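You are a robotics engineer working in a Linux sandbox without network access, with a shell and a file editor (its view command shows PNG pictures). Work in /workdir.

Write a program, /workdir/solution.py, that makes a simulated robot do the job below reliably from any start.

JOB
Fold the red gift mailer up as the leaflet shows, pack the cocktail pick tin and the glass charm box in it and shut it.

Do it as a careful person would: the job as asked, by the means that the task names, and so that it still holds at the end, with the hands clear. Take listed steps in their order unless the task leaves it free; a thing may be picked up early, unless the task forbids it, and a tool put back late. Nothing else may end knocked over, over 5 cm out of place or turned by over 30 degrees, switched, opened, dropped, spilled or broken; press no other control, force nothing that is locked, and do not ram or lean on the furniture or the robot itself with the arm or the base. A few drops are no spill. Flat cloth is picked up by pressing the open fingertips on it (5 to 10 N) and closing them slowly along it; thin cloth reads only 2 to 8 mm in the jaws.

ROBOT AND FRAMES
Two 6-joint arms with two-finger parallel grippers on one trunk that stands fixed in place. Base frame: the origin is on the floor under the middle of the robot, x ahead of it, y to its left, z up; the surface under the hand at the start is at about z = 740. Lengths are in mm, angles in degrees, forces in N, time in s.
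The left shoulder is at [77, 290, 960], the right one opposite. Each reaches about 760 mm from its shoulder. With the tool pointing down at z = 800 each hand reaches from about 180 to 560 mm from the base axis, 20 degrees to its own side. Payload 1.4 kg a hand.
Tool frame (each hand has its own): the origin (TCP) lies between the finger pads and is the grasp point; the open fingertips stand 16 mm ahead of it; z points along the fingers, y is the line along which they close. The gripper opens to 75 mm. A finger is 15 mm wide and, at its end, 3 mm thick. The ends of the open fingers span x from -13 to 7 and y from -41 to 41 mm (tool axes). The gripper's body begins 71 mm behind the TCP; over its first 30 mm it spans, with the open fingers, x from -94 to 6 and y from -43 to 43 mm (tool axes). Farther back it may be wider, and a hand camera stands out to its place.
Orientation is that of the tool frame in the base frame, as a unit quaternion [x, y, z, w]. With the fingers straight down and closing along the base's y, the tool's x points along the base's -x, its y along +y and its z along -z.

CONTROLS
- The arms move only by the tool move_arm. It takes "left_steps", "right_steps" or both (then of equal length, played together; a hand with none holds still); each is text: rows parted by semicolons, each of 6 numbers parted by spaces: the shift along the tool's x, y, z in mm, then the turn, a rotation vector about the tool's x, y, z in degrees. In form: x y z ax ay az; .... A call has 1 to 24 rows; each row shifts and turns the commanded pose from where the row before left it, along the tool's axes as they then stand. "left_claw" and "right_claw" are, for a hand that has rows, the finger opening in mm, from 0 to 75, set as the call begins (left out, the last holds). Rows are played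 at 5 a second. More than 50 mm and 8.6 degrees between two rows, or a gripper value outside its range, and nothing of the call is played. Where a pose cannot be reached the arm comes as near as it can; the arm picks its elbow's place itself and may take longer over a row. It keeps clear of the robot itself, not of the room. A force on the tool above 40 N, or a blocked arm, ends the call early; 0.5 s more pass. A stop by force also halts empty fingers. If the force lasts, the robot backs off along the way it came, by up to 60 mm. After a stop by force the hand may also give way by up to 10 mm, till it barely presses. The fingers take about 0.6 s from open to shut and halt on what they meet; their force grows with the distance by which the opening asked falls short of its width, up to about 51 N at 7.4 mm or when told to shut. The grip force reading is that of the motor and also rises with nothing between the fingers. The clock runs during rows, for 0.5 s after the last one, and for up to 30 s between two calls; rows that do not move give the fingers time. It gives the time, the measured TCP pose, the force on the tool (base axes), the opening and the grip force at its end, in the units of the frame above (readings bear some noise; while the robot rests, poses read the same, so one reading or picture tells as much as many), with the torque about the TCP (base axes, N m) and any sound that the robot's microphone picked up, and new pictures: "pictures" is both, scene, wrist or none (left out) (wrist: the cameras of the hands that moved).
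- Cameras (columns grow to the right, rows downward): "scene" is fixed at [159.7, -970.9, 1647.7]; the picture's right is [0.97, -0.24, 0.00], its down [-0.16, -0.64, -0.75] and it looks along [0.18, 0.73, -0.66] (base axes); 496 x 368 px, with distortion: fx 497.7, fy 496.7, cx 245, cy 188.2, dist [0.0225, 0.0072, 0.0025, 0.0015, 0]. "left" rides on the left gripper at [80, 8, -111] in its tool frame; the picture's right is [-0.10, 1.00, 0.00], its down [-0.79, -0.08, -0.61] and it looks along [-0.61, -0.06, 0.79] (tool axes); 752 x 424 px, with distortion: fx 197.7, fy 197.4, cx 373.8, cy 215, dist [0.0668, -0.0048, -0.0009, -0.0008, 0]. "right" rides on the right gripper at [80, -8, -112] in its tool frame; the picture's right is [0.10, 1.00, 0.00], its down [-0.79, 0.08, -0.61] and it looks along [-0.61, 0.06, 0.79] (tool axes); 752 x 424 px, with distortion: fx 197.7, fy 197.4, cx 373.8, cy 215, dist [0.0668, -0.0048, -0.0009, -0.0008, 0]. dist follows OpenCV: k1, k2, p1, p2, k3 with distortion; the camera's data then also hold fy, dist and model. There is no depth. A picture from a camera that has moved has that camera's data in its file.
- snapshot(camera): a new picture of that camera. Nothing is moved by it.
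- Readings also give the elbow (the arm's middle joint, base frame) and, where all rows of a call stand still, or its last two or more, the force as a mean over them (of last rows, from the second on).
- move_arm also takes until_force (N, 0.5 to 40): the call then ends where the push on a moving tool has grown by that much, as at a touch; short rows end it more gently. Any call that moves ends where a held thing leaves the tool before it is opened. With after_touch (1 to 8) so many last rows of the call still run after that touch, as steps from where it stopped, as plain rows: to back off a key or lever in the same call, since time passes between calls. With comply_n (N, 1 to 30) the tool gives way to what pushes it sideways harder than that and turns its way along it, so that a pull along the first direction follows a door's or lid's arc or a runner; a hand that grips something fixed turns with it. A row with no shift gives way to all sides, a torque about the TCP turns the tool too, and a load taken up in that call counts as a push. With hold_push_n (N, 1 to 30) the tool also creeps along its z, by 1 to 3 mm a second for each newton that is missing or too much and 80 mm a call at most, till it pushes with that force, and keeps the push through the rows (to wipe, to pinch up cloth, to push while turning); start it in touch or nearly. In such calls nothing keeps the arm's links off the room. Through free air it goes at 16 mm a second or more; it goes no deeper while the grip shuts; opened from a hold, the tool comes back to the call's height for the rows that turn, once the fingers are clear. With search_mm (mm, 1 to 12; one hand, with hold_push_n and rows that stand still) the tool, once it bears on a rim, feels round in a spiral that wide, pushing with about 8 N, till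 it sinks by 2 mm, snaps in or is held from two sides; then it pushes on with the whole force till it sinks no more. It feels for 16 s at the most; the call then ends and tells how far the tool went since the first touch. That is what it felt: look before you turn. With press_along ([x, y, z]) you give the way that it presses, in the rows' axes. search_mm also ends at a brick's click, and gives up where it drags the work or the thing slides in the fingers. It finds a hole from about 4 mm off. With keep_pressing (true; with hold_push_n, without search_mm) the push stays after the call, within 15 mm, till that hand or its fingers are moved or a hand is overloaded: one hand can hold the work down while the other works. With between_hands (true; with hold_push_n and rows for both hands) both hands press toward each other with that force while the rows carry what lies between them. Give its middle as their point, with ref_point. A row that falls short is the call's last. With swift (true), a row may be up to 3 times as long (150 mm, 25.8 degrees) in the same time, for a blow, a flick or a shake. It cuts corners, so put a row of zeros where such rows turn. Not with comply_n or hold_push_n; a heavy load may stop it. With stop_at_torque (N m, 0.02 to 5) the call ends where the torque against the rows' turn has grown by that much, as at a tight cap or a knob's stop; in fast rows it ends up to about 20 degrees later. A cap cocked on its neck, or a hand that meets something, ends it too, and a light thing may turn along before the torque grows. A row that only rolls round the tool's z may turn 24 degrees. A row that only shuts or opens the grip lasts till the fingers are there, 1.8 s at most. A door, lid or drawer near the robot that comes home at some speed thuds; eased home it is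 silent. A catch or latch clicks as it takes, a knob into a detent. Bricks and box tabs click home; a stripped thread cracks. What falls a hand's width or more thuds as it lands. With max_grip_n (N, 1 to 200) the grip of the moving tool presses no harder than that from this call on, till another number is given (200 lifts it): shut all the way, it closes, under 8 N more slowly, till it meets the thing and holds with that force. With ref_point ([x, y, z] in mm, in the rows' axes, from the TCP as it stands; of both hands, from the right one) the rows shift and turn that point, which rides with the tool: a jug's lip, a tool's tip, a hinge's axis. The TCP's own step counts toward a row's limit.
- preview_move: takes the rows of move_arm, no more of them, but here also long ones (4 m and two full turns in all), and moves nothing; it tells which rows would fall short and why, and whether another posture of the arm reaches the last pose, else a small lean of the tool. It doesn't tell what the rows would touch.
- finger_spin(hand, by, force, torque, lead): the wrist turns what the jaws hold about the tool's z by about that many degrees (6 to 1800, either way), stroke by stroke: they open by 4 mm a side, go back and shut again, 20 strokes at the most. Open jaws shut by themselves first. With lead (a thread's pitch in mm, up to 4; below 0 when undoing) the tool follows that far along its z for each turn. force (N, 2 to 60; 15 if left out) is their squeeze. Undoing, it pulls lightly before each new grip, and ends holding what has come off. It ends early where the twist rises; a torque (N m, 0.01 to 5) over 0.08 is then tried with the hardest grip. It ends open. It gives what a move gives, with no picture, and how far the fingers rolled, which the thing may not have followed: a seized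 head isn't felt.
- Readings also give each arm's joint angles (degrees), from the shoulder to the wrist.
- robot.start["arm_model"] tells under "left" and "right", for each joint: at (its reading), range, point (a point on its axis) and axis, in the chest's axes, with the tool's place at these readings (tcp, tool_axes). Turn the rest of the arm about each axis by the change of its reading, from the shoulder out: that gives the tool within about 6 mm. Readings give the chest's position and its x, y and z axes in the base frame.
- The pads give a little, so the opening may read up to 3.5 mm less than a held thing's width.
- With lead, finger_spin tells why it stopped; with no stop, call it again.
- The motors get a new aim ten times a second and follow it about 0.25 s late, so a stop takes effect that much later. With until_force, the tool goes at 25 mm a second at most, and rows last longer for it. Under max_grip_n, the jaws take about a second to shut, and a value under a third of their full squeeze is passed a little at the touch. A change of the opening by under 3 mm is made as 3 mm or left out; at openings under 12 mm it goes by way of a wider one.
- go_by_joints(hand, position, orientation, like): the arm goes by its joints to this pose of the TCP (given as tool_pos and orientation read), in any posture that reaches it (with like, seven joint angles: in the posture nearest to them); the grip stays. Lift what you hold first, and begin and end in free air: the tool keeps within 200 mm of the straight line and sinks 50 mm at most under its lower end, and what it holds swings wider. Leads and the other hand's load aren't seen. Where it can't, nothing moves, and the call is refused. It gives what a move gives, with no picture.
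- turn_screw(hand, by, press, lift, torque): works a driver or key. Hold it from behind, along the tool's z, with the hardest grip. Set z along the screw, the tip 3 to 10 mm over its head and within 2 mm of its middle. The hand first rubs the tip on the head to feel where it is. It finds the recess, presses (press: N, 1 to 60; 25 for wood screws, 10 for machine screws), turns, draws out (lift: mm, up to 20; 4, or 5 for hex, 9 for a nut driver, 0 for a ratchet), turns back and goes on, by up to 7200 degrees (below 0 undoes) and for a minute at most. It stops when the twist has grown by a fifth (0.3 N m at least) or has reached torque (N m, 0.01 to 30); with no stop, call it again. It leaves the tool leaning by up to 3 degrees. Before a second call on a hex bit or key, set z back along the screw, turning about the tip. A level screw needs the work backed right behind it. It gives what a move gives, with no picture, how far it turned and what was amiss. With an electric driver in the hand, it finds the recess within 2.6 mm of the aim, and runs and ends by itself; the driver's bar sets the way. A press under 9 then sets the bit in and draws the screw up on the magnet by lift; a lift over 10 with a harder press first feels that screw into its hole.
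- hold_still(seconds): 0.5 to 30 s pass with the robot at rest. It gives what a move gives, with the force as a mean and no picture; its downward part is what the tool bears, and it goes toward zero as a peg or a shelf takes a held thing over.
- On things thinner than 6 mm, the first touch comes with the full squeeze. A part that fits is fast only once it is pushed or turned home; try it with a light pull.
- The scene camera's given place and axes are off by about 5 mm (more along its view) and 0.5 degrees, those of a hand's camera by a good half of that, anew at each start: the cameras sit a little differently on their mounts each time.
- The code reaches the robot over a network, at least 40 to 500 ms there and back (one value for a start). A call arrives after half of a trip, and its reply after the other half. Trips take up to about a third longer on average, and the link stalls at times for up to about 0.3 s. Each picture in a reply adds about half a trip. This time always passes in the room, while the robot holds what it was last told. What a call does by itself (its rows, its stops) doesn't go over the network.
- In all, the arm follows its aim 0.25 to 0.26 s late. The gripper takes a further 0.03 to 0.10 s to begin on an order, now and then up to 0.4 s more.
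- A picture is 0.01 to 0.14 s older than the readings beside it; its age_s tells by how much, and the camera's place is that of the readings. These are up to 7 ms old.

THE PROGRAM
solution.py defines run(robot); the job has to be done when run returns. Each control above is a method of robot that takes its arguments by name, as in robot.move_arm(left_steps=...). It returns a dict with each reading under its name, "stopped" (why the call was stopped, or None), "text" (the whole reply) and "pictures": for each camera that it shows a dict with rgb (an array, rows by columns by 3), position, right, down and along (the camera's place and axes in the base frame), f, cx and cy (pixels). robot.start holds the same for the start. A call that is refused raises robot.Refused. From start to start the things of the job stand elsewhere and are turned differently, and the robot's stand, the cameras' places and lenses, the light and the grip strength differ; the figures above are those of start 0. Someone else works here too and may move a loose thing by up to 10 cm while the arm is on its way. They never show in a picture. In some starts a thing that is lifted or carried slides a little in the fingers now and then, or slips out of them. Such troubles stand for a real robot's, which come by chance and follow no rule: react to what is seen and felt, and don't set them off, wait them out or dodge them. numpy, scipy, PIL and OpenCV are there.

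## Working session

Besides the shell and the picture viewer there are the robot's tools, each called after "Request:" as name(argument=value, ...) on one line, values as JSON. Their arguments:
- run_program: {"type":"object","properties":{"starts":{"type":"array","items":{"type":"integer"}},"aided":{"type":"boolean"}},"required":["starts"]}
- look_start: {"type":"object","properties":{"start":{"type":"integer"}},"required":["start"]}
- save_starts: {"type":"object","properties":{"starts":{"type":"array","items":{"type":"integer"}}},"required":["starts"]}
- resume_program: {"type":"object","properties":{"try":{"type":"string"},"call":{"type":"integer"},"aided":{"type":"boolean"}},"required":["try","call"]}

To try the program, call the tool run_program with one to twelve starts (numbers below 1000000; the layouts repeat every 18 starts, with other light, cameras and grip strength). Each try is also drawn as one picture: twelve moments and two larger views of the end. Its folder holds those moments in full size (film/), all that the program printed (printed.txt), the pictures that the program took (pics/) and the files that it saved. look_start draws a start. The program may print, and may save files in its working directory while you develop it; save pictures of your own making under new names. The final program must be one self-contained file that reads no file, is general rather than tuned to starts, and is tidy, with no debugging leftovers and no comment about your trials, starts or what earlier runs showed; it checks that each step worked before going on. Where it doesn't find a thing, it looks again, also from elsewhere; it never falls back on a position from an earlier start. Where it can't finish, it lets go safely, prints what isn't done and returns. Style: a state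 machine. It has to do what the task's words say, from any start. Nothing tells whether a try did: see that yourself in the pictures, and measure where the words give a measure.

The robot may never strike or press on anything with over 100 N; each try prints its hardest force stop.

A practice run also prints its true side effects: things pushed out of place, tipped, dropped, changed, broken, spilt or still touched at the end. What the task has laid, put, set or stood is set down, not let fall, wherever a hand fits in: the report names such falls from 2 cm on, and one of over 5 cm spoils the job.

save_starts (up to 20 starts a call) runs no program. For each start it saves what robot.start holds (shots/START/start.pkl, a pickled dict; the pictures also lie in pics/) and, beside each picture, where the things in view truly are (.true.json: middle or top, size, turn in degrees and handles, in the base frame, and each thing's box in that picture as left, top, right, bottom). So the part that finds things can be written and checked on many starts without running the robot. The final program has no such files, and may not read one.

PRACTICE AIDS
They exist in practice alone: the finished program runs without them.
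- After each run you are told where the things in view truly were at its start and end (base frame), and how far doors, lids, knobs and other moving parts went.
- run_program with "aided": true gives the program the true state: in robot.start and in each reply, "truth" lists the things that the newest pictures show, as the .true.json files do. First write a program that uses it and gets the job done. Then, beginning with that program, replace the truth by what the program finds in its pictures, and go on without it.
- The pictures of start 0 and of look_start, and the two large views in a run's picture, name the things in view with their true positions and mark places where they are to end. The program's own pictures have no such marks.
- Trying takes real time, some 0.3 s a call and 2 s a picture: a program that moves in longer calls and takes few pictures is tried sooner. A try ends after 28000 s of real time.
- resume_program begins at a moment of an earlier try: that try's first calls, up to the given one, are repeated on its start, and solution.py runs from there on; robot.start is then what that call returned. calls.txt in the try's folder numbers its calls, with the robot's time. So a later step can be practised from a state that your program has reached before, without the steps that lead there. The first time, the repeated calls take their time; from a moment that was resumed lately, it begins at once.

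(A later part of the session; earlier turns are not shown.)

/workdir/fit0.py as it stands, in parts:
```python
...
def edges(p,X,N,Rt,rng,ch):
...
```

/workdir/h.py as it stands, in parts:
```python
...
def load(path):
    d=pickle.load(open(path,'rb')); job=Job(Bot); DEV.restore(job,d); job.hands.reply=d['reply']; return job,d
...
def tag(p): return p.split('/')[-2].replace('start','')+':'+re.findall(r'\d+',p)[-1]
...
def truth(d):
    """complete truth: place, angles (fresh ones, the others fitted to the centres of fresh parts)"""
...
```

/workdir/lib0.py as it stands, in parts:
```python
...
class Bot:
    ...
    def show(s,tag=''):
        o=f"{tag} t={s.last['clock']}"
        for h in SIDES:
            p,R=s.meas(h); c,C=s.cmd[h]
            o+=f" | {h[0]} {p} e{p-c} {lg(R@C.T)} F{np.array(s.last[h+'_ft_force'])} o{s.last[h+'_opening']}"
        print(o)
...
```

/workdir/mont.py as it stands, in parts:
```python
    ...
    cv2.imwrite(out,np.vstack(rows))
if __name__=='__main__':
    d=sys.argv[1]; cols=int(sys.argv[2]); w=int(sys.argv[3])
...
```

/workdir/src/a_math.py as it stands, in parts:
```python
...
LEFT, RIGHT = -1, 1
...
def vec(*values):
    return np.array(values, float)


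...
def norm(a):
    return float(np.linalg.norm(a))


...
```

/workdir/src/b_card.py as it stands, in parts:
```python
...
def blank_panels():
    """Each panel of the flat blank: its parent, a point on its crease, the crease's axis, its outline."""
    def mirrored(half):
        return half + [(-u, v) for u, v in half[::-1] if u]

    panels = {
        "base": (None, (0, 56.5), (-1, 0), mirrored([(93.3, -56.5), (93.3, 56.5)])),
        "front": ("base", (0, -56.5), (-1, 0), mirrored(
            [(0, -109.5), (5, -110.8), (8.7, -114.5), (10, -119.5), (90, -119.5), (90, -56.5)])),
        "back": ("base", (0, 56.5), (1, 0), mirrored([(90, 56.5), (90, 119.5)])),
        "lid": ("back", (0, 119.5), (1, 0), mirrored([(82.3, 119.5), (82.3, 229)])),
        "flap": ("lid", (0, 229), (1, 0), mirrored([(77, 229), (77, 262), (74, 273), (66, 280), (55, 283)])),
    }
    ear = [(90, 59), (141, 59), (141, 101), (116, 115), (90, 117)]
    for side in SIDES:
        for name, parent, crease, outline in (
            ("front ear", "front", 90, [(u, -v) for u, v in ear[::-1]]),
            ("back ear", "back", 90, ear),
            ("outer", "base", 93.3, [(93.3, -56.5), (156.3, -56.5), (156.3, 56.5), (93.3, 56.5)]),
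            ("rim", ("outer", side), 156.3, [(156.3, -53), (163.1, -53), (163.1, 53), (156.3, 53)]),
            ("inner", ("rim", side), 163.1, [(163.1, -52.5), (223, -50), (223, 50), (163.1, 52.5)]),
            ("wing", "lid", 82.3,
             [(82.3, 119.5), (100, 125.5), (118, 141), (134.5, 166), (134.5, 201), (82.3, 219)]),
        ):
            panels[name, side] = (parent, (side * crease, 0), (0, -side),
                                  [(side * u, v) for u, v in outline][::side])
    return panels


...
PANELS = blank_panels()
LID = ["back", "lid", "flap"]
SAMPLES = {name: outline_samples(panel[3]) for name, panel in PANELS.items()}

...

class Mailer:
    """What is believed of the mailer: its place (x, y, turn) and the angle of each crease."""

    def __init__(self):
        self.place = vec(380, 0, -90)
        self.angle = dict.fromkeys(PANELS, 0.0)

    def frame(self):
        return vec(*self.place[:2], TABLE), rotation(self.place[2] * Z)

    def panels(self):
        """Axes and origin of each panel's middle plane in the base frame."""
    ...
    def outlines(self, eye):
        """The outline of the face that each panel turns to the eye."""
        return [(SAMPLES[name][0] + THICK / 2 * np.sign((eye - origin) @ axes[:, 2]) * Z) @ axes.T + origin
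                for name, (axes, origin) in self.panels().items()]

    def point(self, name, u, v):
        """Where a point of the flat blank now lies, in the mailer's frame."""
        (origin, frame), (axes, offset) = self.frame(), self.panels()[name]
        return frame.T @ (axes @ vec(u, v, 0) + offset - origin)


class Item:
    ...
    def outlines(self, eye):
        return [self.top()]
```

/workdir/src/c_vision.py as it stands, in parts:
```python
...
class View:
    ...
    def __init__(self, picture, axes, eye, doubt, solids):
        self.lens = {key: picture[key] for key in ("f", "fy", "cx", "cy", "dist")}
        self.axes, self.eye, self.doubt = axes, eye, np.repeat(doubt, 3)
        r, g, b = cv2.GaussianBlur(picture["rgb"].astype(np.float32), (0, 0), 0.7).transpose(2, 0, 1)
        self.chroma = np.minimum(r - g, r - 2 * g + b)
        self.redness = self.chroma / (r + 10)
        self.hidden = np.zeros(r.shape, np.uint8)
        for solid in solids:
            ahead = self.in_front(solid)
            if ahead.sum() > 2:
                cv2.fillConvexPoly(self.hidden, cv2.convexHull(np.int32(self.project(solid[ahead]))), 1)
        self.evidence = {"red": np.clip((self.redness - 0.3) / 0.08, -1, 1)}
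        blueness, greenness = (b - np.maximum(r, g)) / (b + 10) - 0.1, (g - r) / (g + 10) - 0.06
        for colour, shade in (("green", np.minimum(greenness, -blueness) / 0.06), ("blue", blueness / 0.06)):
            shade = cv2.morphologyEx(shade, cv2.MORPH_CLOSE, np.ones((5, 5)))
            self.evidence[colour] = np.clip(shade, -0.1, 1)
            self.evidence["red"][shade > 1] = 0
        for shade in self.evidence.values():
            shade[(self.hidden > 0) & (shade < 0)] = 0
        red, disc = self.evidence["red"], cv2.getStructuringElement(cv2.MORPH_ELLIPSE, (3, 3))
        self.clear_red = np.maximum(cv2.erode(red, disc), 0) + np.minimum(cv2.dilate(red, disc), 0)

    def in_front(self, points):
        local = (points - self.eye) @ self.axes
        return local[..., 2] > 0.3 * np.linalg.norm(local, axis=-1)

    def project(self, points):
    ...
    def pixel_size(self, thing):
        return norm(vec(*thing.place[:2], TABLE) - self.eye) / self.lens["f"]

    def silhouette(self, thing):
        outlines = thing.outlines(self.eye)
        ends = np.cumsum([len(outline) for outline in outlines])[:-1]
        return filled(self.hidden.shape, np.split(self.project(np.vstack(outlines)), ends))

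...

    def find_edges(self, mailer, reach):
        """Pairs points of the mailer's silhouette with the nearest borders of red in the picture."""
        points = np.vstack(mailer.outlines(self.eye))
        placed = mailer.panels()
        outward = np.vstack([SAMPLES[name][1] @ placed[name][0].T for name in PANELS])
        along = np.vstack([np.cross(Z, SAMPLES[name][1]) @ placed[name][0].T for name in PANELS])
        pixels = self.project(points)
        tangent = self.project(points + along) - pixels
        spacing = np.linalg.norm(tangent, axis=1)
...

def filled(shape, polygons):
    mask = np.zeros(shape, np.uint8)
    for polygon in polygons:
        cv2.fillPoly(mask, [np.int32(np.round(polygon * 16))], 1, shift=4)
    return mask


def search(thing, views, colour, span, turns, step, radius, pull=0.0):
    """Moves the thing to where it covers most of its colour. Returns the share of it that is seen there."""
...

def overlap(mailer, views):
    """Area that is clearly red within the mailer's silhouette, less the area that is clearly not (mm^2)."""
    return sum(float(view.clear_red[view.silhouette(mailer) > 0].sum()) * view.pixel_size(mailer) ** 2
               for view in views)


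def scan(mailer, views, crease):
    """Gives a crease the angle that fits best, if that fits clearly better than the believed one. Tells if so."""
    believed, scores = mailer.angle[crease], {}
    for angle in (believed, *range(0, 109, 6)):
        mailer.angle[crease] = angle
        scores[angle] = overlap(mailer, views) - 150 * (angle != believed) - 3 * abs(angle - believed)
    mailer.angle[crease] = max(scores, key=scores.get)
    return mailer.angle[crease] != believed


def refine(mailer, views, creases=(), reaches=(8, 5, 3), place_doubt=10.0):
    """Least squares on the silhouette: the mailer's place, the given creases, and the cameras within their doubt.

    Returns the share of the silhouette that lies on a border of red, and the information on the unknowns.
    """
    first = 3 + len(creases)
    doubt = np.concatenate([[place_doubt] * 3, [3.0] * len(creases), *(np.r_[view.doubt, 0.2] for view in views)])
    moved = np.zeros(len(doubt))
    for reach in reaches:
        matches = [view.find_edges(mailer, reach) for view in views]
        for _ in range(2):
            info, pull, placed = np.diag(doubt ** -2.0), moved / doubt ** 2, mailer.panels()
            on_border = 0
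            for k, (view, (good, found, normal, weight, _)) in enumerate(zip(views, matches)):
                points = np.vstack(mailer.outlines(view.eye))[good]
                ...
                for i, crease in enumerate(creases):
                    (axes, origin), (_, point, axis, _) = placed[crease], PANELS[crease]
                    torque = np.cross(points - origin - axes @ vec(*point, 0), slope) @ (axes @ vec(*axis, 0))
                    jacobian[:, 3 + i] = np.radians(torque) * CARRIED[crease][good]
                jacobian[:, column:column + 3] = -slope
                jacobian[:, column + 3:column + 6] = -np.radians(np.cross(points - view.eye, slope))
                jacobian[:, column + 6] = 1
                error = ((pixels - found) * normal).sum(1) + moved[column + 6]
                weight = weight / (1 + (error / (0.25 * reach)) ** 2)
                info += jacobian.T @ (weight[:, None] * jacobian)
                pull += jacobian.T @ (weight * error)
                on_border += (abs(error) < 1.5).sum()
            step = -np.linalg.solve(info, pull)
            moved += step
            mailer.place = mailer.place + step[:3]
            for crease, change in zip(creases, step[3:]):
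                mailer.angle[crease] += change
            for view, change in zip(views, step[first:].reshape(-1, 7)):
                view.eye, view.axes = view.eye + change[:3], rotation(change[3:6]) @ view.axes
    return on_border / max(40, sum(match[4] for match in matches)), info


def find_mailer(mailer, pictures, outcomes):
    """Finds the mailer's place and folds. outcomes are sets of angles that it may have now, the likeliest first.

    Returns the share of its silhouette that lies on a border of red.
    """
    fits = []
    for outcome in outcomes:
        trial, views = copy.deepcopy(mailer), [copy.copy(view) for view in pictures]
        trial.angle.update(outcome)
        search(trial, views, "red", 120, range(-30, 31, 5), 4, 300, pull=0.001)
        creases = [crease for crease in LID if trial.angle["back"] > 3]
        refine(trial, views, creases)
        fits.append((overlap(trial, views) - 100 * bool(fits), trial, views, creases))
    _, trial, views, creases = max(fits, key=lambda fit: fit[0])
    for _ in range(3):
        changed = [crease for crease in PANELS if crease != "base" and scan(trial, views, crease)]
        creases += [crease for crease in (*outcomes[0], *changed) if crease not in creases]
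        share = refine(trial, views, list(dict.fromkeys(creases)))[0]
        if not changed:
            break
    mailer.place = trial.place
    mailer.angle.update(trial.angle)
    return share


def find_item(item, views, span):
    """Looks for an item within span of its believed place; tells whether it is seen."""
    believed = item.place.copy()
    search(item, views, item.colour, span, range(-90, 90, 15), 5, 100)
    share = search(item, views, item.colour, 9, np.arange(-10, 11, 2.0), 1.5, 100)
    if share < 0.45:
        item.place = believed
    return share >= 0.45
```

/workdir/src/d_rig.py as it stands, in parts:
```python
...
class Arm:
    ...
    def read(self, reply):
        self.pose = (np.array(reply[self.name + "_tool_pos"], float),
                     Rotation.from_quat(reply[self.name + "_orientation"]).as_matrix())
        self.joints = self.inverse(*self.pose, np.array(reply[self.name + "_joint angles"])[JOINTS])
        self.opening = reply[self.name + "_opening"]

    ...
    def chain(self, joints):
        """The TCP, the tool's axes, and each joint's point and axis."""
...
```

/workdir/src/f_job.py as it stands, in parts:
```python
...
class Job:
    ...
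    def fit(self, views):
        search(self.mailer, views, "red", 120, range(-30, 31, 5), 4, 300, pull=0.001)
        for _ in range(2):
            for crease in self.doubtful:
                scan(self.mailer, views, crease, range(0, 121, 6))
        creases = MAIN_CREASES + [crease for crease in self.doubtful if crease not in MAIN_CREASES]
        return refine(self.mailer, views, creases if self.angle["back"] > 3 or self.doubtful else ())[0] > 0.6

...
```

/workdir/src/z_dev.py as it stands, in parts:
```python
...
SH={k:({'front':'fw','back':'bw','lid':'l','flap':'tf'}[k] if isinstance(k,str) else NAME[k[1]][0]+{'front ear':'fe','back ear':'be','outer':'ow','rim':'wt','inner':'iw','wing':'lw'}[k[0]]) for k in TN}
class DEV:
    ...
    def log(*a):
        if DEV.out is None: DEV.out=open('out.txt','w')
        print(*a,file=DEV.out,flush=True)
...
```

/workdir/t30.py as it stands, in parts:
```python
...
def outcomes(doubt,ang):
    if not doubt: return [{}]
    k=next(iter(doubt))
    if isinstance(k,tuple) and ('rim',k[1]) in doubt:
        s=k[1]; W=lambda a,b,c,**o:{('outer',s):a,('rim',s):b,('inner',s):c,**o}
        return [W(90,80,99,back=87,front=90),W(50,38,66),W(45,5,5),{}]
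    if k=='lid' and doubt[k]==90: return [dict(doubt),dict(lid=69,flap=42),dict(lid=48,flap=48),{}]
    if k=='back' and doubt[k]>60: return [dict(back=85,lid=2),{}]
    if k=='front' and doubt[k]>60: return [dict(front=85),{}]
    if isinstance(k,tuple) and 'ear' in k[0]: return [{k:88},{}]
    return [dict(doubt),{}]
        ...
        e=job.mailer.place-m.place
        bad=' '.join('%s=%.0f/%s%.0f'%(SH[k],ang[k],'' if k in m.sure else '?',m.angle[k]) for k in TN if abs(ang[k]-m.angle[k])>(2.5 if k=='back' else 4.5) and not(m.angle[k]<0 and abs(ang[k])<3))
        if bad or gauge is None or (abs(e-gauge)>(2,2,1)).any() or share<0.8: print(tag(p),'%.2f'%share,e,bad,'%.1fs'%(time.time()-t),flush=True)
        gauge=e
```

```bash
cd /workdir; python3 - <<'EOF'
p='src/b_card.py'; s=open(p).read()
s=s.replace('''class Mailer:
''','''def panel_mask(corners):
    """A panel's area on a grid of whole millimetres that begins at (-250, -250) of the flat blank."""
    return cv2.fillPoly(np.zeros((560, 560), np.uint8), [np.int32(np.round(corners)) + 250], 1).T > 0


MASKS = {name: panel_mask(panel[3]) for name, panel in PANELS.items()}


class Mailer:
''',1)
s=s.replace('''    def point(self, name, u, v):''','''    def cast(self, eye, points):
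        """Sends rays through points. Returns how far behind each the first card lies, and that card's normal."""
        rays = points - eye
        nearest, normals = np.full(len(rays), 9.0), np.zeros_like(rays)
        for name, (axes, origin) in self.panels().items():
            start, along = (eye - origin) @ axes, rays @ axes
            share = -start[2] / (along[:, 2] + 1e-9)
            u, v = np.clip(start[:2] + share[:, None] * along[:, :2] + 250.5, 0, 559).astype(int).T
            hit = MASKS[name][u, v] & (share > 0) & (share < nearest)
            nearest[hit], normals[hit] = share[hit], axes[:, 2]
        return (nearest - 1) * np.linalg.norm(rays, axis=1), normals

    def point(self, name, u, v):''')
open(p,'w').write(s)
p='src/c_vision.py'; s=open(p).read()
s=s.replace('''        self.redness = self.chroma / (r + 10)
''','''        self.redness = self.chroma / (r + 10)
        self.shades = np.log(r + 20), 0.6 * np.log(g + 20)
''')
a=s.index('    def find_edges('); b=s.index('def filled(')
s=s[:a]+'''    def edges(self, mailer):
        """The outlines' pixels, their normals and spacing, and which are to show on the silhouette or within it."""
        points, placed = np.vstack(mailer.outlines(self.eye)), mailer.panels()
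        outward = np.vstack([SAMPLES[name][1] @ placed[name][0].T for name in PANELS])
        along = np.vstack([np.cross(Z, SAMPLES[name][1]) @ placed[name][0].T for name in PANELS])
        pixels = self.project(points)
        tangent = self.project(points + along) - pixels
        spacing = np.linalg.norm(tangent, axis=1)
        normal = tangent[:, ::-1] * (1, -1) / (spacing[:, None] + 1e-9)
        normal *= np.sign(((self.project(points + outward) - pixels) * normal).sum(1))[:, None]
        across = np.cross(points - self.eye, along)
        across *= np.sign((across * outward).sum(1, keepdims=True)) / (np.linalg.norm(across, axis=1)[:, None] + 1e-9)
        across *= 2.5 * self.pixel_size(mailer)
        depths, faces = mailer.cast(self.eye, np.vstack([points - across, points, points + across]))
        (before, own, beyond), (face_before, _, face_beyond) = np.split(depths, 3), np.split(faces, 3)
        shown = self.in_front(points) & (spacing > 0.05) & (own > -3)
        rim = ~face_beyond.any(1)
        level = (abs((face_before * face_beyond).sum(1)) > 0.94) & (abs(before + beyond) < 20)
        return pixels, normal, spacing, shown & rim, shown & ~rim & face_before.any(1) & ~level

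    def find_edges(self, mailer, reach):
        """Pairs points of the mailer's outlines with the nearest borders of red, or of shade within the red."""
        pixels, normal, spacing, outer, inner = self.edges(mailer)
        free = outer | inner
        pixels, normal, spacing, outer = pixels[free], normal[free], spacing[free], outer[free]

        def sample(image, offsets, order=1):
            at = pixels[:, None] + offsets[..., None] * normal[:, None]
            return map_coordinates(image, [at[..., 1], at[..., 0]], order=order, mode="nearest")

        steps = np.arange(-reach - 1, reach + 1.1, 0.5)
        drop, *changes = (profile[:, :-4] - profile[:, 4:]
                          for profile in (sample(image, steps) for image in (self.chroma, *self.shades)))
        drop = np.where(outer[:, None], drop, np.hypot(*changes))
        best = (drop * (1 - np.where(outer, 0.3, 0.6)[:, None] * abs(steps[2:-2]) / reach)).argmax(1)
        peak = np.clip(best, 1, drop.shape[1] - 2)
        a, b, c = (drop[np.arange(len(peak)), peak + i] for i in (-1, 0, 1))
        offset = steps[peak + 2] + np.clip(0.25 * (a - c) / np.minimum(a - 2 * b + c, -1e-6), -0.5, 0.5)
        found = pixels + offset[:, None] * normal
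        across = offset[:, None] + vec(-2, 2.5)
        redness = sample(self.redness, across)
        open_to_view = ((found > 4) & (found < vec(*self.hidden.shape[::-1]) - 5)).all(1)
        open_to_view &= ~sample(self.hidden, across, 0).any(1)
        good = open_to_view & (best == peak) & np.where(outer, (redness[:, 0] > 0.3) & (redness[:, 1] < 0.27),
                                                        (b > EDGE) & (redness.max(1) > 0.3))
        weight = np.minimum(1, 1.25 * spacing) * np.where(outer, 1, 0.5)
        return np.flatnonzero(free)[good], found[good], normal[good], weight[good], weight[open_to_view].sum()


EDGE=0.09
'''+s[b:]
s=s.replace("on_border += (abs(error) < 1.5).sum()","on_border += weight @ (abs(error) < 1.5)")
s=s.replace('''                weight = weight / (1 + (error / (0.25 * reach)) ** 2)
                info += jacobian.T @ (weight[:, None] * jacobian)
                pull += jacobian.T @ (weight * error)
                on_border += weight @ (abs(error) < 1.5)
''','''                on_border += weight @ (abs(error) < 1.5)
                weight = weight / (1 + (error / (0.25 * reach)) ** 2)
                info += jacobian.T @ (weight[:, None] * jacobian)
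                pull += jacobian.T @ (weight * error)
''')
s=s.replace('''def scan(''','''def support(mailer, views):
    t=0
    for view in views:
        _,_,_,weight,total=view.find_edges(mailer,2)
        t+=weight.sum()-0.5*total
    return t


def scan(''')
open(p,'w').write(s)
EOF
cat > t31.py <<'EOF'
from h import *
import time
def prof(p,cr,angs):
    job,d=load(p); m=truth(d); views=list(job.hands.views().values()); job.angle.update(m.angle); job.mailer.place=job.mailer.place
    search(job.mailer, views, "red", 120, range(-30, 31, 5), 4, 300, pull=0.001)
    sh=refine(job.mailer,views,LID)[0]
    for c in cr:
        a0=job.angle[c]; s0=support(job.mailer,views); o0=overlap(job.mailer,views); o=[]; t=time.time()
        for a in angs:
            job.angle[c]=a; o.append('%d:%.0f/%.0f'%(a,support(job.mailer,views)-s0,(overlap(job.mailer,views)-o0)/100))
        job.angle[c]=a0; print(tag(p),'%.2f'%sh,SH[c],'%.0f'%a0,' '.join(o),'%.0fms'%((time.time()-t)*1000/len(angs)))
    return job,d,views
if __name__=='__main__':
  for p in ('runs/083_start13/look_252.pkl','runs/083_start3/look_246.pkl','runs/083_start5/look_218.pkl'):
    job,d,views=prof(p,['front',('front ear',RIGHT),('front ear',LEFT),('back ear',LEFT)],(0,20,45,60,70,78,85,92,100,110))
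  job,d,views=prof('runs/083_start10/look_357.pkl',[('outer',RIGHT),('rim',RIGHT),('inner',RIGHT)],(0,20,45,60,70,78,85,92,100,110))
  ims=[]
  for k,v in zip(d['reply']['pictures'],views):
    s=4 if k=='scene' else 2.5; c=v.project(job.mailer.frame()[0]+40*Z); M=np.array([[s,0,330-s*c[0]],[0,s,300-s*c[1]]])
    im=cv2.warpAffine(d['reply']['pictures'][k]['rgb'][...,::-1].copy(),M,(660,600),flags=cv2.INTER_CUBIC)
    px,_,_,o,i=v.edges(job.mailer); g=np.zeros(len(px),bool); g[v.find_edges(job.mailer,2)[0]]=1
    for q,a,b,gg in zip(px,o,i,g):
        if a or b: cv2.circle(im,tuple(np.int32(q*s+M[:,2])),2,((0,255,0) if a else (255,255,0)) if gg else (255,0,0),-1)
    ims.append(im)
  cv2.imwrite('v/a.png',np.hstack(ims))
EOF
python3 t31.py
```

```text
083_13:252 0.84 fw 85 0:-131/-528 20:-111/-475 45:-102/-314 60:-96/-181 70:-84/-86 78:-25/-15 85:-7/-2 92:0/0 100:-19/1 110:-24/1 23ms
083_13:252 0.84 rfe 86 0:-8/-1 20:-16/-1 45:-16/-2 60:-13/-1 70:-7/-1 78:-0/-1 85:-0/-0 92:2/0 100:-3/0 110:-8/1 24ms
083_13:252 0.84 lfe -1 0:0/2 20:-6/1 45:-14/-0 60:-17/-1 70:-16/-0 78:-11/0 85:-10/1 92:-8/1 100:-5/2 110:-4/2 20ms
083_13:252 0.84 lbe 93 0:-35/-43 20:-31/-25 45:-22/-8 60:-18/-6 70:-14/-4 78:-11/-3 85:-3/-2 92:-0/-0 100:0/0 110:-9/-1 21ms
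083_3:246 0.90 fw 85 0:-164/-457 20:-150/-396 45:-137/-246 60:-119/-131 70:-77/-50 78:-43/-10 85:-1/0 92:-8/3 100:-31/3 110:-42/4 25ms
083_3:246 0.90 rfe 86 0:-13/0 20:-20/-1 45:-22/-1 60:-17/-1 70:-10/-1 78:-3/-0 85:0/0 92:-0/0 100:-7/1 110:-11/1 22ms
083_3:246 0.90 lfe 86 0:-14/-1 20:-22/-1 45:-17/-2 60:-13/-1 70:-11/-1 78:-4/-0 85:1/0 92:-4/0 100:-9/-0 110:-18/-0 23ms
083_3:246 0.90 lbe 89 0:-37/-48 20:-31/-29 45:-20/-8 60:-20/-6 70:-15/-4 78:-9/-2 85:-0/-1 92:-0/0 100:-6/0 110:-13/-1 20ms
083_5:218 0.77 fw 83 0:-63/-575 20:-50/-513 45:-43/-330 60:-44/-179 70:-44/-72 78:11/2 85:13/1 92:7/2 100:-0/2 110:4/4 25ms
083_5:218 0.77 rfe -1 0:-1/1 20:-4/1 45:-12/0 60:-10/0 70:-10/1 78:-4/1 85:-2/2 92:-3/2 100:-4/3 110:-4/3 23ms
083_5:218 0.77 lfe -1 0:1/1 20:-0/1 45:-8/-1 60:-14/-1 70:-13/-0 78:-12/0 85:-7/1 92:-3/1 100:-1/2 110:-4/2 26ms
083_5:218 0.77 lbe 92 0:-31/-46 20:-29/-27 45:-21/-8 60:-16/-6 70:-13/-4 78:-9/-2 85:-4/-1 92:0/0 100:-1/0 110:-11/-2 19ms
083_10:357 0.78 row 90 0:-111/-177 20:-116/-128 45:-61/-57 60:-79/-43 70:-71/-28 78:-26/-13 85:-16/-3 92:-3/2 100:-46/4 110:-48/-0 23ms
083_10:357 0.78 rwt 80 0:-48/-8 20:-34/-6 45:-7/-2 60:-6/0 70:-6/-0 78:-3/0 85:10/0 92:-8/-2 100:-44/-19 110:-40/-38 25ms
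083_10:357 0.78 riw 99 0:-9/0 20:-8/0 45:5/0 60:4/0 70:5/0 78:5/0 85:2/0 92:1/0 100:1/0 110:-12/-2 24ms
```

View /workdir/v/a.png

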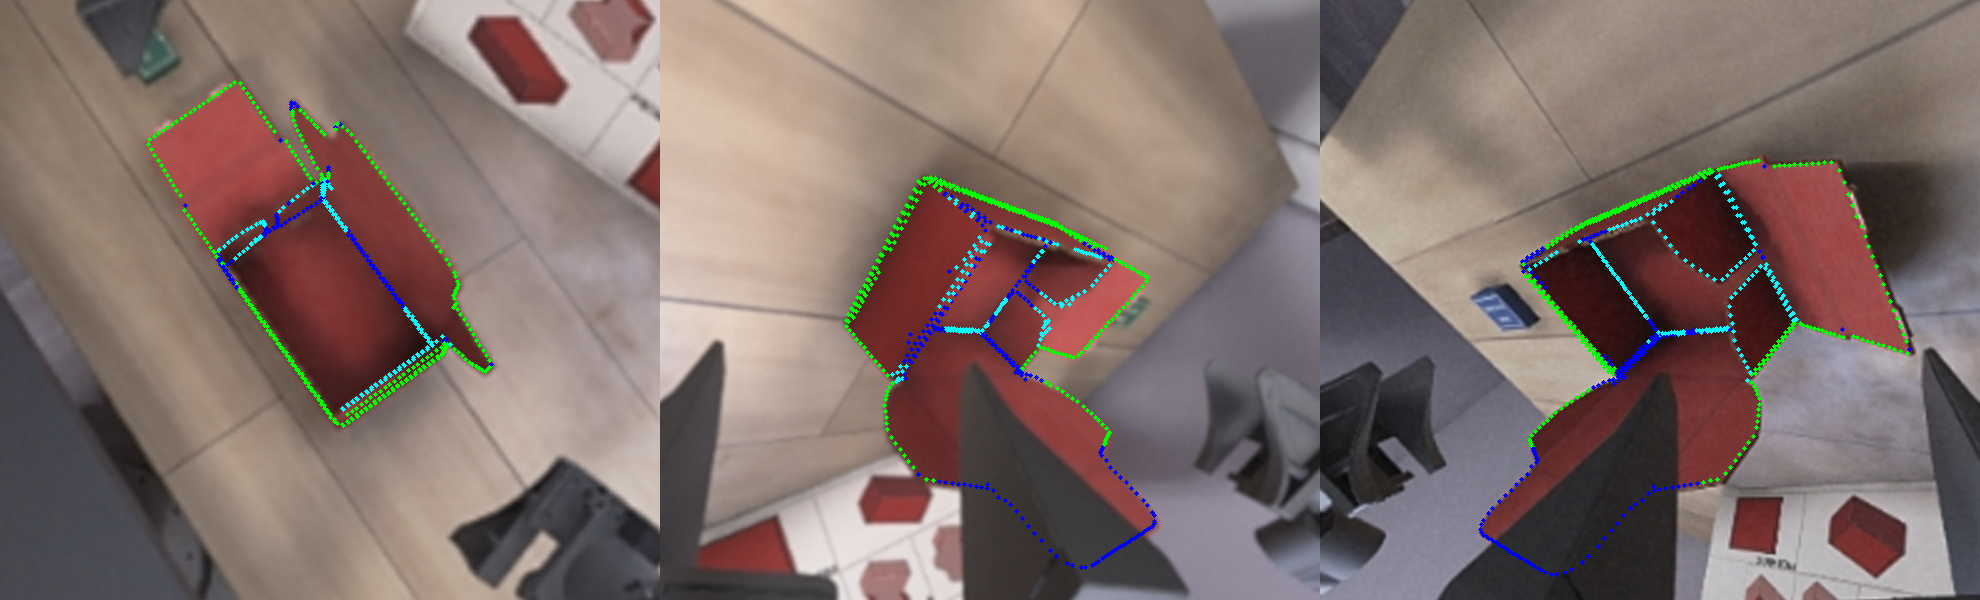

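```bash
cd /workdir; python3 - <<'EOF'
p='src/c_vision.py'; s=open(p).read()
s=s.replace('EDGE=0.09\n','').replace('(b > EDGE)','(b > 0.09)')
a=s.index('def overlap('); b=s.index('def refine(')
s=s[:a]+'''def agreement(mailer, views):
    """How well the pictures bear the belief out: by the red that it covers and by the edges that show."""
    score = 0.0
    for view in views:
        *_, weights, total = view.find_edges(mailer, 2)
        area = view.clear_red[view.silhouette(mailer) > 0].sum() * view.pixel_size(mailer) ** 2
        score += weights.sum() - total / 2 + area / 100
    return score


def scan(mailer, views, crease):
    """Gives a crease the angle that fits best, if that fits clearly better than the believed one. Tells if so."""
    believed, scores = mailer.angle[crease], {}
    for angle in (believed, *range(0, 103, 6)):
        mailer.angle[crease] = angle
        scores[angle] = agreement(mailer, views) - 14 * (angle != believed)
    mailer.angle[crease] = max(scores, key=scores.get)
    return mailer.angle[crease] != believed


'''+s[b:]
a=s.index('def find_mailer('); b=s.index('def find_item(')
s=s[:a]+'''def find_mailer(mailer, pictures, outcomes):
    """Finds the mailer's place and folds. outcomes are sets of angles that it may have now, the likeliest first.

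    Returns the share of its edges that show.
    """
    fits = []
    for outcome in outcomes:
        trial, views = copy.deepcopy(mailer), [copy.copy(view) for view in pictures]
        trial.angle.update(outcome)
        search(trial, views, "red", 120, range(-30, 31, 5), 4, 300, pull=0.001)
        loose = ["back", "lid", "flap"] * (trial.angle["back"] > 3) + ["front"] * (trial.angle["front"] > 3)
        refine(trial, views, loose)
        fits.append((agreement(trial, views) - 10 * bool(fits), trial, views, loose))
    _, trial, views, loose = max(fits, key=lambda fit: fit[0])
    for doubtful in (dict.fromkeys(itertools.chain(*outcomes)), CREASES):
        for _ in range(3):
            changed = [crease for crease in doubtful if scan(trial, views, crease)]
            loose += changed
            share = refine(trial, views, list(dict.fromkeys(loose)))[0]
            if not changed:
                break
        if share > 0.7:
            break
    mailer.place = trial.place
    mailer.angle.update(trial.angle)
    return share


'''+s[b:]
open(p,'w').write(s)
p='src/b_card.py'; s=open(p).read(); s=s.replace('LID = ["back", "lid", "flap"]\n','CREASES = list(PANELS)[1:]\n'); open(p,'w').write(s)
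EOF
sed -i "s/(2.5 if k=='back' else 4.5)/(2.5 if k=='back' else 5.5)/" t30.py
(python3 t30.py 083_start13 083_start5 > v/o1.txt &  python3 t30.py 083_start10 083_start3 > v/o2.txt; wait); cat v/o1.txt v/o2.txt | cut -c1-140
```

```text
Traceback (most recent call last):
  File "/workdir/t30.py", line 21, in <module>
    share=find_mailer(job.mailer,views,outcomes(d['job']['doubtful'],ang)); ang=dict(job.angle)
  File "sol", line 440, in find_mailer
TypeError: can't multiply sequence by non-int of type 'numpy.bool'
Traceback (most recent call last):
  File "/workdir/t30.py", line 21, in <module>
    share=find_mailer(job.mailer,views,outcomes(d['job']['doubtful'],ang)); ang=dict(job.angle)
  File "sol", line 440, in find_mailer
TypeError: can't multiply sequence by non-int of type 'numpy.bool'
```

```bash
cd /workdir; python3 - <<'EOF'
p='src/c_vision.py'; s=open(p).read()
s=s.replace('''        loose = ["back", "lid", "flap"] * (trial.angle["back"] > 3) + ["front"] * (trial.angle["front"] > 3)
''','''        loose = [crease for crease in ("back", "lid", "flap", "front") if trial.angle["back"] > 3]
''')
open(p,'w').write(s)
EOF
export OMP_NUM_THREADS=1; (python3 t30.py 083_start13 083_start5 > v/o1.txt &  python3 t30.py 083_start10 083_start3 > v/o2.txt; wait); cat v/o1.txt v/o2.txt | cut -c1-140
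```

```text
083_13:2 0.99 [-5.4  3.1  0.7]  0.3s
083_13:198 0.73 [-4.6  6.   1. ] bw=73/69 0.9s
083_13:217 0.64 [-5.7  5.8  1.1] bw=73/68 7.2s
083_13:236 0.66 [-5.4  5.8  1.2] bw=73/66 l=-8/0 7.6s
083_13:285 0.81 [-5.6  8.3  1.9]  1.0s
083_13:340 0.86 [-6.9  6.5  1.2]  3.3s
083_13:384 0.80 [-5.9  6.6  0.9]  3.0s
083_13:444 0.80 [-4.6  6.3  1.7]  2.0s
083_5:2 0.99 [-11.4  -0.8   0. ]  0.3s
083_5:147 0.79 [-12.6   0.8  -0.2]  1.2s
083_5:172 0.70 [-9.1  0.1  0.5]  0.9s
083_5:191 0.72 [-9.1  0.8 -0.7]  0.9s
083_5:210 0.77 [-10.3   0.3  -0.4]  0.9s
083_5:218 0.76 [-10.1   0.3  -0.4] rfe=88/-1 1.0s
083_5:226 0.77 [-10.8   0.   -0.3] rfe=88/-1 0.9s
083_5:234 0.77 [-11.    0.3  -0.4] rfe=88/-1 1.0s
083_10:2 0.99 [-0.3  2.  -0.3]  0.3s
083_10:58 0.99 [-0.2 -1.6 -0.7]  0.3s
083_10:149 0.79 [-0.2 -1.9 -1.4]  1.3s
083_10:179 0.77 [-1.3 -2.9 -1. ]  1.4s
083_10:204 0.78 [-0.1 -2.8 -0.9]  0.9s
083_10:223 0.79 [-0.2 -2.6 -0.9]  0.9s
083_10:292 0.82 [ 0.3 -1.2 -0.8]  1.0s
083_10:395 0.79 [ 1.6 -2.7 -1.4]  2.9s
083_10:402 0.78 [ 1.4 -2.8 -1.3]  3.0s
083_10:431 0.79 [-0.  -2.7 -1.4]  0.3s
083_10:439 0.78 [-0.8 -3.  -1. ]  0.9s
083_10:478 0.82 [ 2.7 -2.2 -0.7] l=85/92 1.7s
083_3:2 0.98 [-6.7 -8.8 -0.9]  0.3s
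083_3:27 0.99 [-7.9 -6.5 -0.6]  0.3s
083_3:45 0.99 [-4.9 -8.3 -1. ]  0.3s
```

```bash
cd /workdir; cat > t32.py <<'EOF'
from h import *
def show(p,ang=None):
  job,d=load(p); m=truth(d); views=list(job.hands.views().values()); job.angle.update(m.angle); job.angle.update(ang or {})
  search(job.mailer, views, "red", 120, range(-30, 31, 5), 4, 300, pull=0.001)
  print(refine(job.mailer,views,[])[0],job.mailer.place-m.place,{SH[k]:round(v) for k,v in job.angle.items() if k in SH and abs(v)>2})
  ims=[]
  for k,v in zip(d['reply']['pictures'],views):
    s=3.4 if k=='scene' else 2.2; c=v.project(job.mailer.frame()[0]+50*Z); M=np.array([[s,0,300-s*c[0]],[0,s,260-s*c[1]]])
    im=cv2.warpAffine(d['reply']['pictures'][k]['rgb'][...,::-1].copy(),M,(600,520),flags=cv2.INTER_CUBIC)
    px,_,_,o,i=v.edges(job.mailer); g=np.zeros(len(px),bool); g[v.find_edges(job.mailer,2)[0]]=1
    for q,a,b,gg in zip(px,o,i,g):
        if a or b: cv2.circle(im,tuple(np.int32(q*s+M[:,2])),1,((0,255,0) if a else (255,255,0)) if gg else (255,0,0),-1)
    ims.append(im)
  return np.hstack(ims)
if __name__=='__main__':
  cv2.imwrite('v/a.png',np.vstack([show('runs/%s/look_%s.pkl'%tuple(a.replace('_','_start').split(':'))) for a in sys.argv[1:]]))
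EOF
python3 t32.py 083_13:217
```

```text
0.7657289009270521 [-5.6  5.7  1.3] {'fw': 84, 'bw': 68, 'rbe': 90}
```

View /workdir/v/a.png

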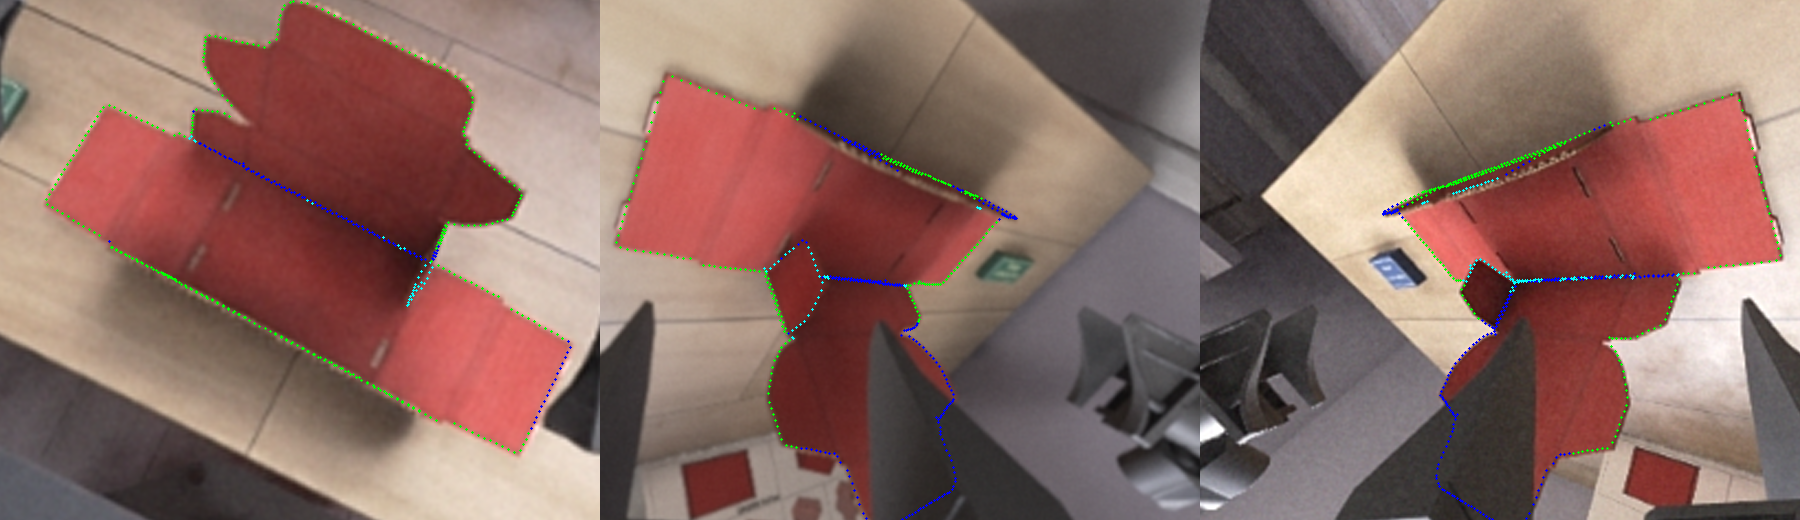

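```bash
cd /workdir; python3 - <<'EOF'
p='src/c_vision.py'; s=open(p).read()
a=s.index('        depths, faces = mailer.cast('); b=s.index('    def find_edges(')
s=s[:a]+'''        before, own, beyond = (mailer.cast(self.eye, points + side * across) for side in (-1, 0, 1))
        shown = self.in_front(points) & (spacing > 0.05) & (own > -3)
        return pixels, normal, spacing, shown & np.isinf(beyond), shown & np.isfinite(before + beyond) & (
            before + beyond > 15)

'''+s[b:]
s=s.replace('''        loose = [crease for crease in ("back", "lid", "flap", "front") if trial.angle["back"] > 3]
''','''        loose = [crease for crease in ("back", "front", *outcome) if trial.angle[crease] > 3]
''').replace("share = refine(trial, views, list(dict.fromkeys(loose)))[0]","share = refine(trial, views, loose)[0]")
s=s.replace('''    first = 3 + len(creases)
''','''    creases = list(dict.fromkeys(creases))
    first = 3 + len(creases)
''')
open(p,'w').write(s)
p='src/b_card.py'; s=open(p).read()
a=s.index('    def cast('); b=s.index('    def point(')
s=s[:a]+'''    def cast(self, eye, points):
        """Sends rays through points and tells how far behind each of them the first card lies."""
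        rays = points - eye
        nearest = np.full(len(rays), np.inf)
        for name, (axes, origin) in self.panels().items():
            start, along = (eye - origin) @ axes, rays @ axes
            share = -start[2] / (along[:, 2] + 1e-9)
            u, v = np.clip(start[:2] + share[:, None] * along[:, :2] + 250.5, 0, 559).astype(int).T
            nearest = np.where(MASKS[name][u, v] & (share > 0) & (share < nearest), share, nearest)
        return (nearest - 1) * (np.linalg.norm(rays, axis=1))

'''.replace('(np.linalg.norm(rays, axis=1))','np.linalg.norm(rays, axis=1)')+s[b:]
open(p,'w').write(s)
EOF
sed -i 's/return \[dict(back=85,lid=2),{}\]/return [dict(back=85),{}]/; s/share<0.8/share<0.75/' t30.py
sed -i 's/    if not doubt: return \[{}\]/    if not doubt: return [{}]\n    doubt={k:v for k,v in doubt.items() if not (k=="lid" and v<5)}/' t30.py
export OMP_NUM_THREADS=1; ls -d runs/08[0-2]* runs/079*; (python3 t30.py 083_start13 083_start5 079_start0 > v/o1.txt &  python3 t30.py 083_start10 083_start3 079_start13 > v/o2.txt; wait); cat v/o1.txt v/o2.txt | cut -c1-140
```

```text
runs/079_start0
runs/079_start10
runs/079_start13
runs/079_start3
runs/080_start13
runs/081_start0
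runs/082_start13
083_13:2 0.99 [-5.4  3.1  0.7]  0.3s
083_13:198 0.80 [-5.1  6.   1. ]  0.9s
083_13:347 0.90 [-7.1  6.6  1.2] rwt=75/81 3.1s
083_13:384 0.84 [-6.9  6.5  0.9] rwt=75/81 3.0s
083_13:391 0.85 [-7.3  6.3  0.9] lwt=75/81 rwt=75/81 3.1s
083_13:406 0.86 [-6.9  6.5  0.9] lwt=75/81 rwt=75/81 0.3s
083_13:421 0.85 [-7.1  6.4  0.8] lwt=75/81 rwt=75/81 0.3s
083_13:429 0.86 [-7.2  6.5  1.4] lwt=75/81 rwt=75/81 0.9s
083_13:444 0.83 [-5.4  6.3  1.7] lwt=75/81 rwt=75/81 2.2s
083_13:468 0.92 [-5.9  6.6  1.2] lwt=75/81 rwt=75/81 1.7s
083_13:491 0.91 [-5.2  6.9  1.2] lwt=75/81 rwt=75/81 1.7s
083_13:514 0.90 [-5.6  5.7  1.2] lwt=75/81 rwt=75/81 1.7s
083_13:537 0.91 [-6.1  5.5  1.6] lwt=75/81 rwt=75/81 1.7s
083_13:559 0.90 [-6.6  5.2  0.8] lwt=75/81 rwt=75/81 1.8s
083_5:2 0.99 [-11.4  -0.8   0. ]  0.3s
083_5:172 0.77 [-9.1  0.1  0.5]  0.9s
083_5:191 0.78 [-9.   0.8 -0.8]  0.9s
083_5:218 0.80 [-10.2   0.5  -0.4] rfe=87/-1 0.9s
083_5:226 0.80 [-10.7   0.2  -0.4] rfe=87/-1 0.9s
083_5:234 0.80 [-10.9   0.4  -0.4] rfe=87/-1 1.0s
079_0:2 0.97 [0.2 0.5 0.7]  0.3s
079_0:61 0.93 [2.7 1.9 0.4]  0.3s
079_0:324 0.84 [2.  7.9 1.4] rbe=83/90 3.1s
079_0:332 0.83 [1.9 7.8 0.3] rbe=83/90 3.0s
079_0:365 0.83 [3.2 3.5 0. ] lbe=82/?90 rbe=83/?90 3.2s
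079_0:380 0.86 [ 2.6  2.9 -0.1] lbe=82/?90 rbe=83/?90 0.3s
079_0:396 0.86 [ 2.8  2.3 -0.1] lbe=82/?90 rbe=83/?90 0.3s
079_0:404 0.85 [ 2.9  2.5 -0.1] lbe=82/?90 rbe=83/?90 0.9s
079_0:419 0.74 [3.1 0.8 0.2] lbe=82/?90 rbe=83/?90 4.0s
079_0:443 0.84 [0.2 1.7 0.9] lbe=82/?90 rbe=83/?90 2.9s
083_10:2 0.99 [-0.3  2.  -0.3]  0.3s
083_10:58 0.99 [-0.2 -1.6 -0.7]  0.3s
083_10:395 0.78 [-0.7 -4.2 -1.5] lwt=91/79 5.6s
083_10:454 0.84 [-0.2 -3.6 -1.2]  2.1s
083_10:478 0.86 [ 3.3 -3.7 -0.6] l=85/92 1.7s
083_3:2 0.98 [-6.7 -8.8 -0.9]  0.3s
083_3:27 0.99 [-7.9 -6.5 -0.6]  0.3s
083_3:45 0.99 [-4.9 -8.3 -1. ]  0.3s
079_13:2 0.99 [-5.4  3.1  0.7]  0.3s
079_13:85 0.96 [-6.3  2.8  1.4] llw=0/6 0.9s
079_13:96 0.96 [-6.5  4.2  1.4] llw=0/6 0.3s
079_13:103 0.98 [-6.4  5.7  1.7] llw=0/6 0.3s
079_13:125 0.95 [-6.2  5.2  1.3] llw=0/6 0.9s
079_13:205 0.81 [-6.   6.3  1.4] rbe=85/79 1.0s
079_13:223 0.83 [-6.1  6.5  1.4] rbe=85/79 1.0s
079_13:238 0.90 [-5.8  7.   1. ] rbe=85/79 0.9s
079_13:253 0.87 [-6.4  5.8  1.4] rbe=85/79 0.9s
079_13:271 0.89 [-5.5  6.1  1.1] rbe=85/79 0.9s
079_13:290 0.90 [-5.9  5.5  1.6] rbe=85/79 0.9s
079_13:326 0.82 [-4.8  8.   2. ]  3.0s
079_13:361 0.84 [-4.7  8.4  1.6] rbe=85/79 5.1s
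079_13:397 0.81 [-4.8  8.5  1.8] rbe=85/79 riw=68/61 5.4s
079_13:433 0.77 [-6.2  8.4  1.9] rbe=85/79 riw=68/62 3.3s
```

```bash
cd /workdir; sed -i 's/if bad or gauge is None/if os.environ.get("ALL") or bad or gauge is None/' t30.py; ALL=1 python3 t30.py 079_start0 | cut -c1-40 | paste - - ; python3 t32.py 079_0:324
```

```text
079_0:2 0.97 [0.2 0.5 0.7]  0.4s	079_0:17 0.96 [0.2 0.3 0.7]  0.3s
079_0:31 0.97 [0.4 0.1 0.6]  0.3s	079_0:42 0.97 [-0.9  0.2  0.7]  0.3s
079_0:49 0.92 [-1.9  0.1  0. ]  0.3s	079_0:61 0.93 [2.7 1.9 0.4]  0.3s
079_0:90 0.94 [3.6 1.6 0.3]  0.9s	079_0:103 0.94 [3.  2.6 0.3]  0.3s
079_0:111 0.95 [2.7 2.  0.3]  0.3s	079_0:134 0.97 [2.4 2.4 0.2]  0.9s
079_0:141 0.95 [2.9 2.4 0.8]  0.3s	079_0:157 0.85 [2.1 3.3 1. ]  1.4s
079_0:182 0.76 [3.1 2.7 0.1]  1.0s	079_0:200 0.78 [3.3 2.7 0.2]  1.0s
079_0:218 0.78 [3.2 2.9 0.2]  1.0s	079_0:234 0.83 [2.7 3.1 0.8]  1.0s
079_0:250 0.86 [2.7 2.5 0.9]  1.0s	079_0:268 0.86 [2.4 3.1 0.1]  1.0s
079_0:287 0.87 [2.1 1.2 0.2]  1.0s	079_0:324 0.84 [2.  7.9 1.4] rbe=83/90 3
079_0:332 0.83 [1.9 7.8 0.3] rbe=83/90 2	079_0:365 0.83 [3.2 3.5 0. ] lbe=82/?90 
079_0:380 0.86 [ 2.6  2.9 -0.1] lbe=82/?	079_0:396 0.86 [ 2.8  2.3 -0.1] lbe=82/?
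079_0:404 0.85 [ 2.9  2.5 -0.1] lbe=82/?	079_0:419 0.74 [3.1 0.8 0.2] lbe=82/?90 
079_0:443 0.84 [0.2 1.7 0.9] lbe=82/?90 	
0.8393273715051487 [2.2 3.8 1.2] {'fw': 91, 'bw': 83, 'lfe': 87, 'lbe': 80, 'low': 20, 'rfe': 90, 'rbe': 90, 'row': 90, 'rwt': 75, 'riw': 104}
```

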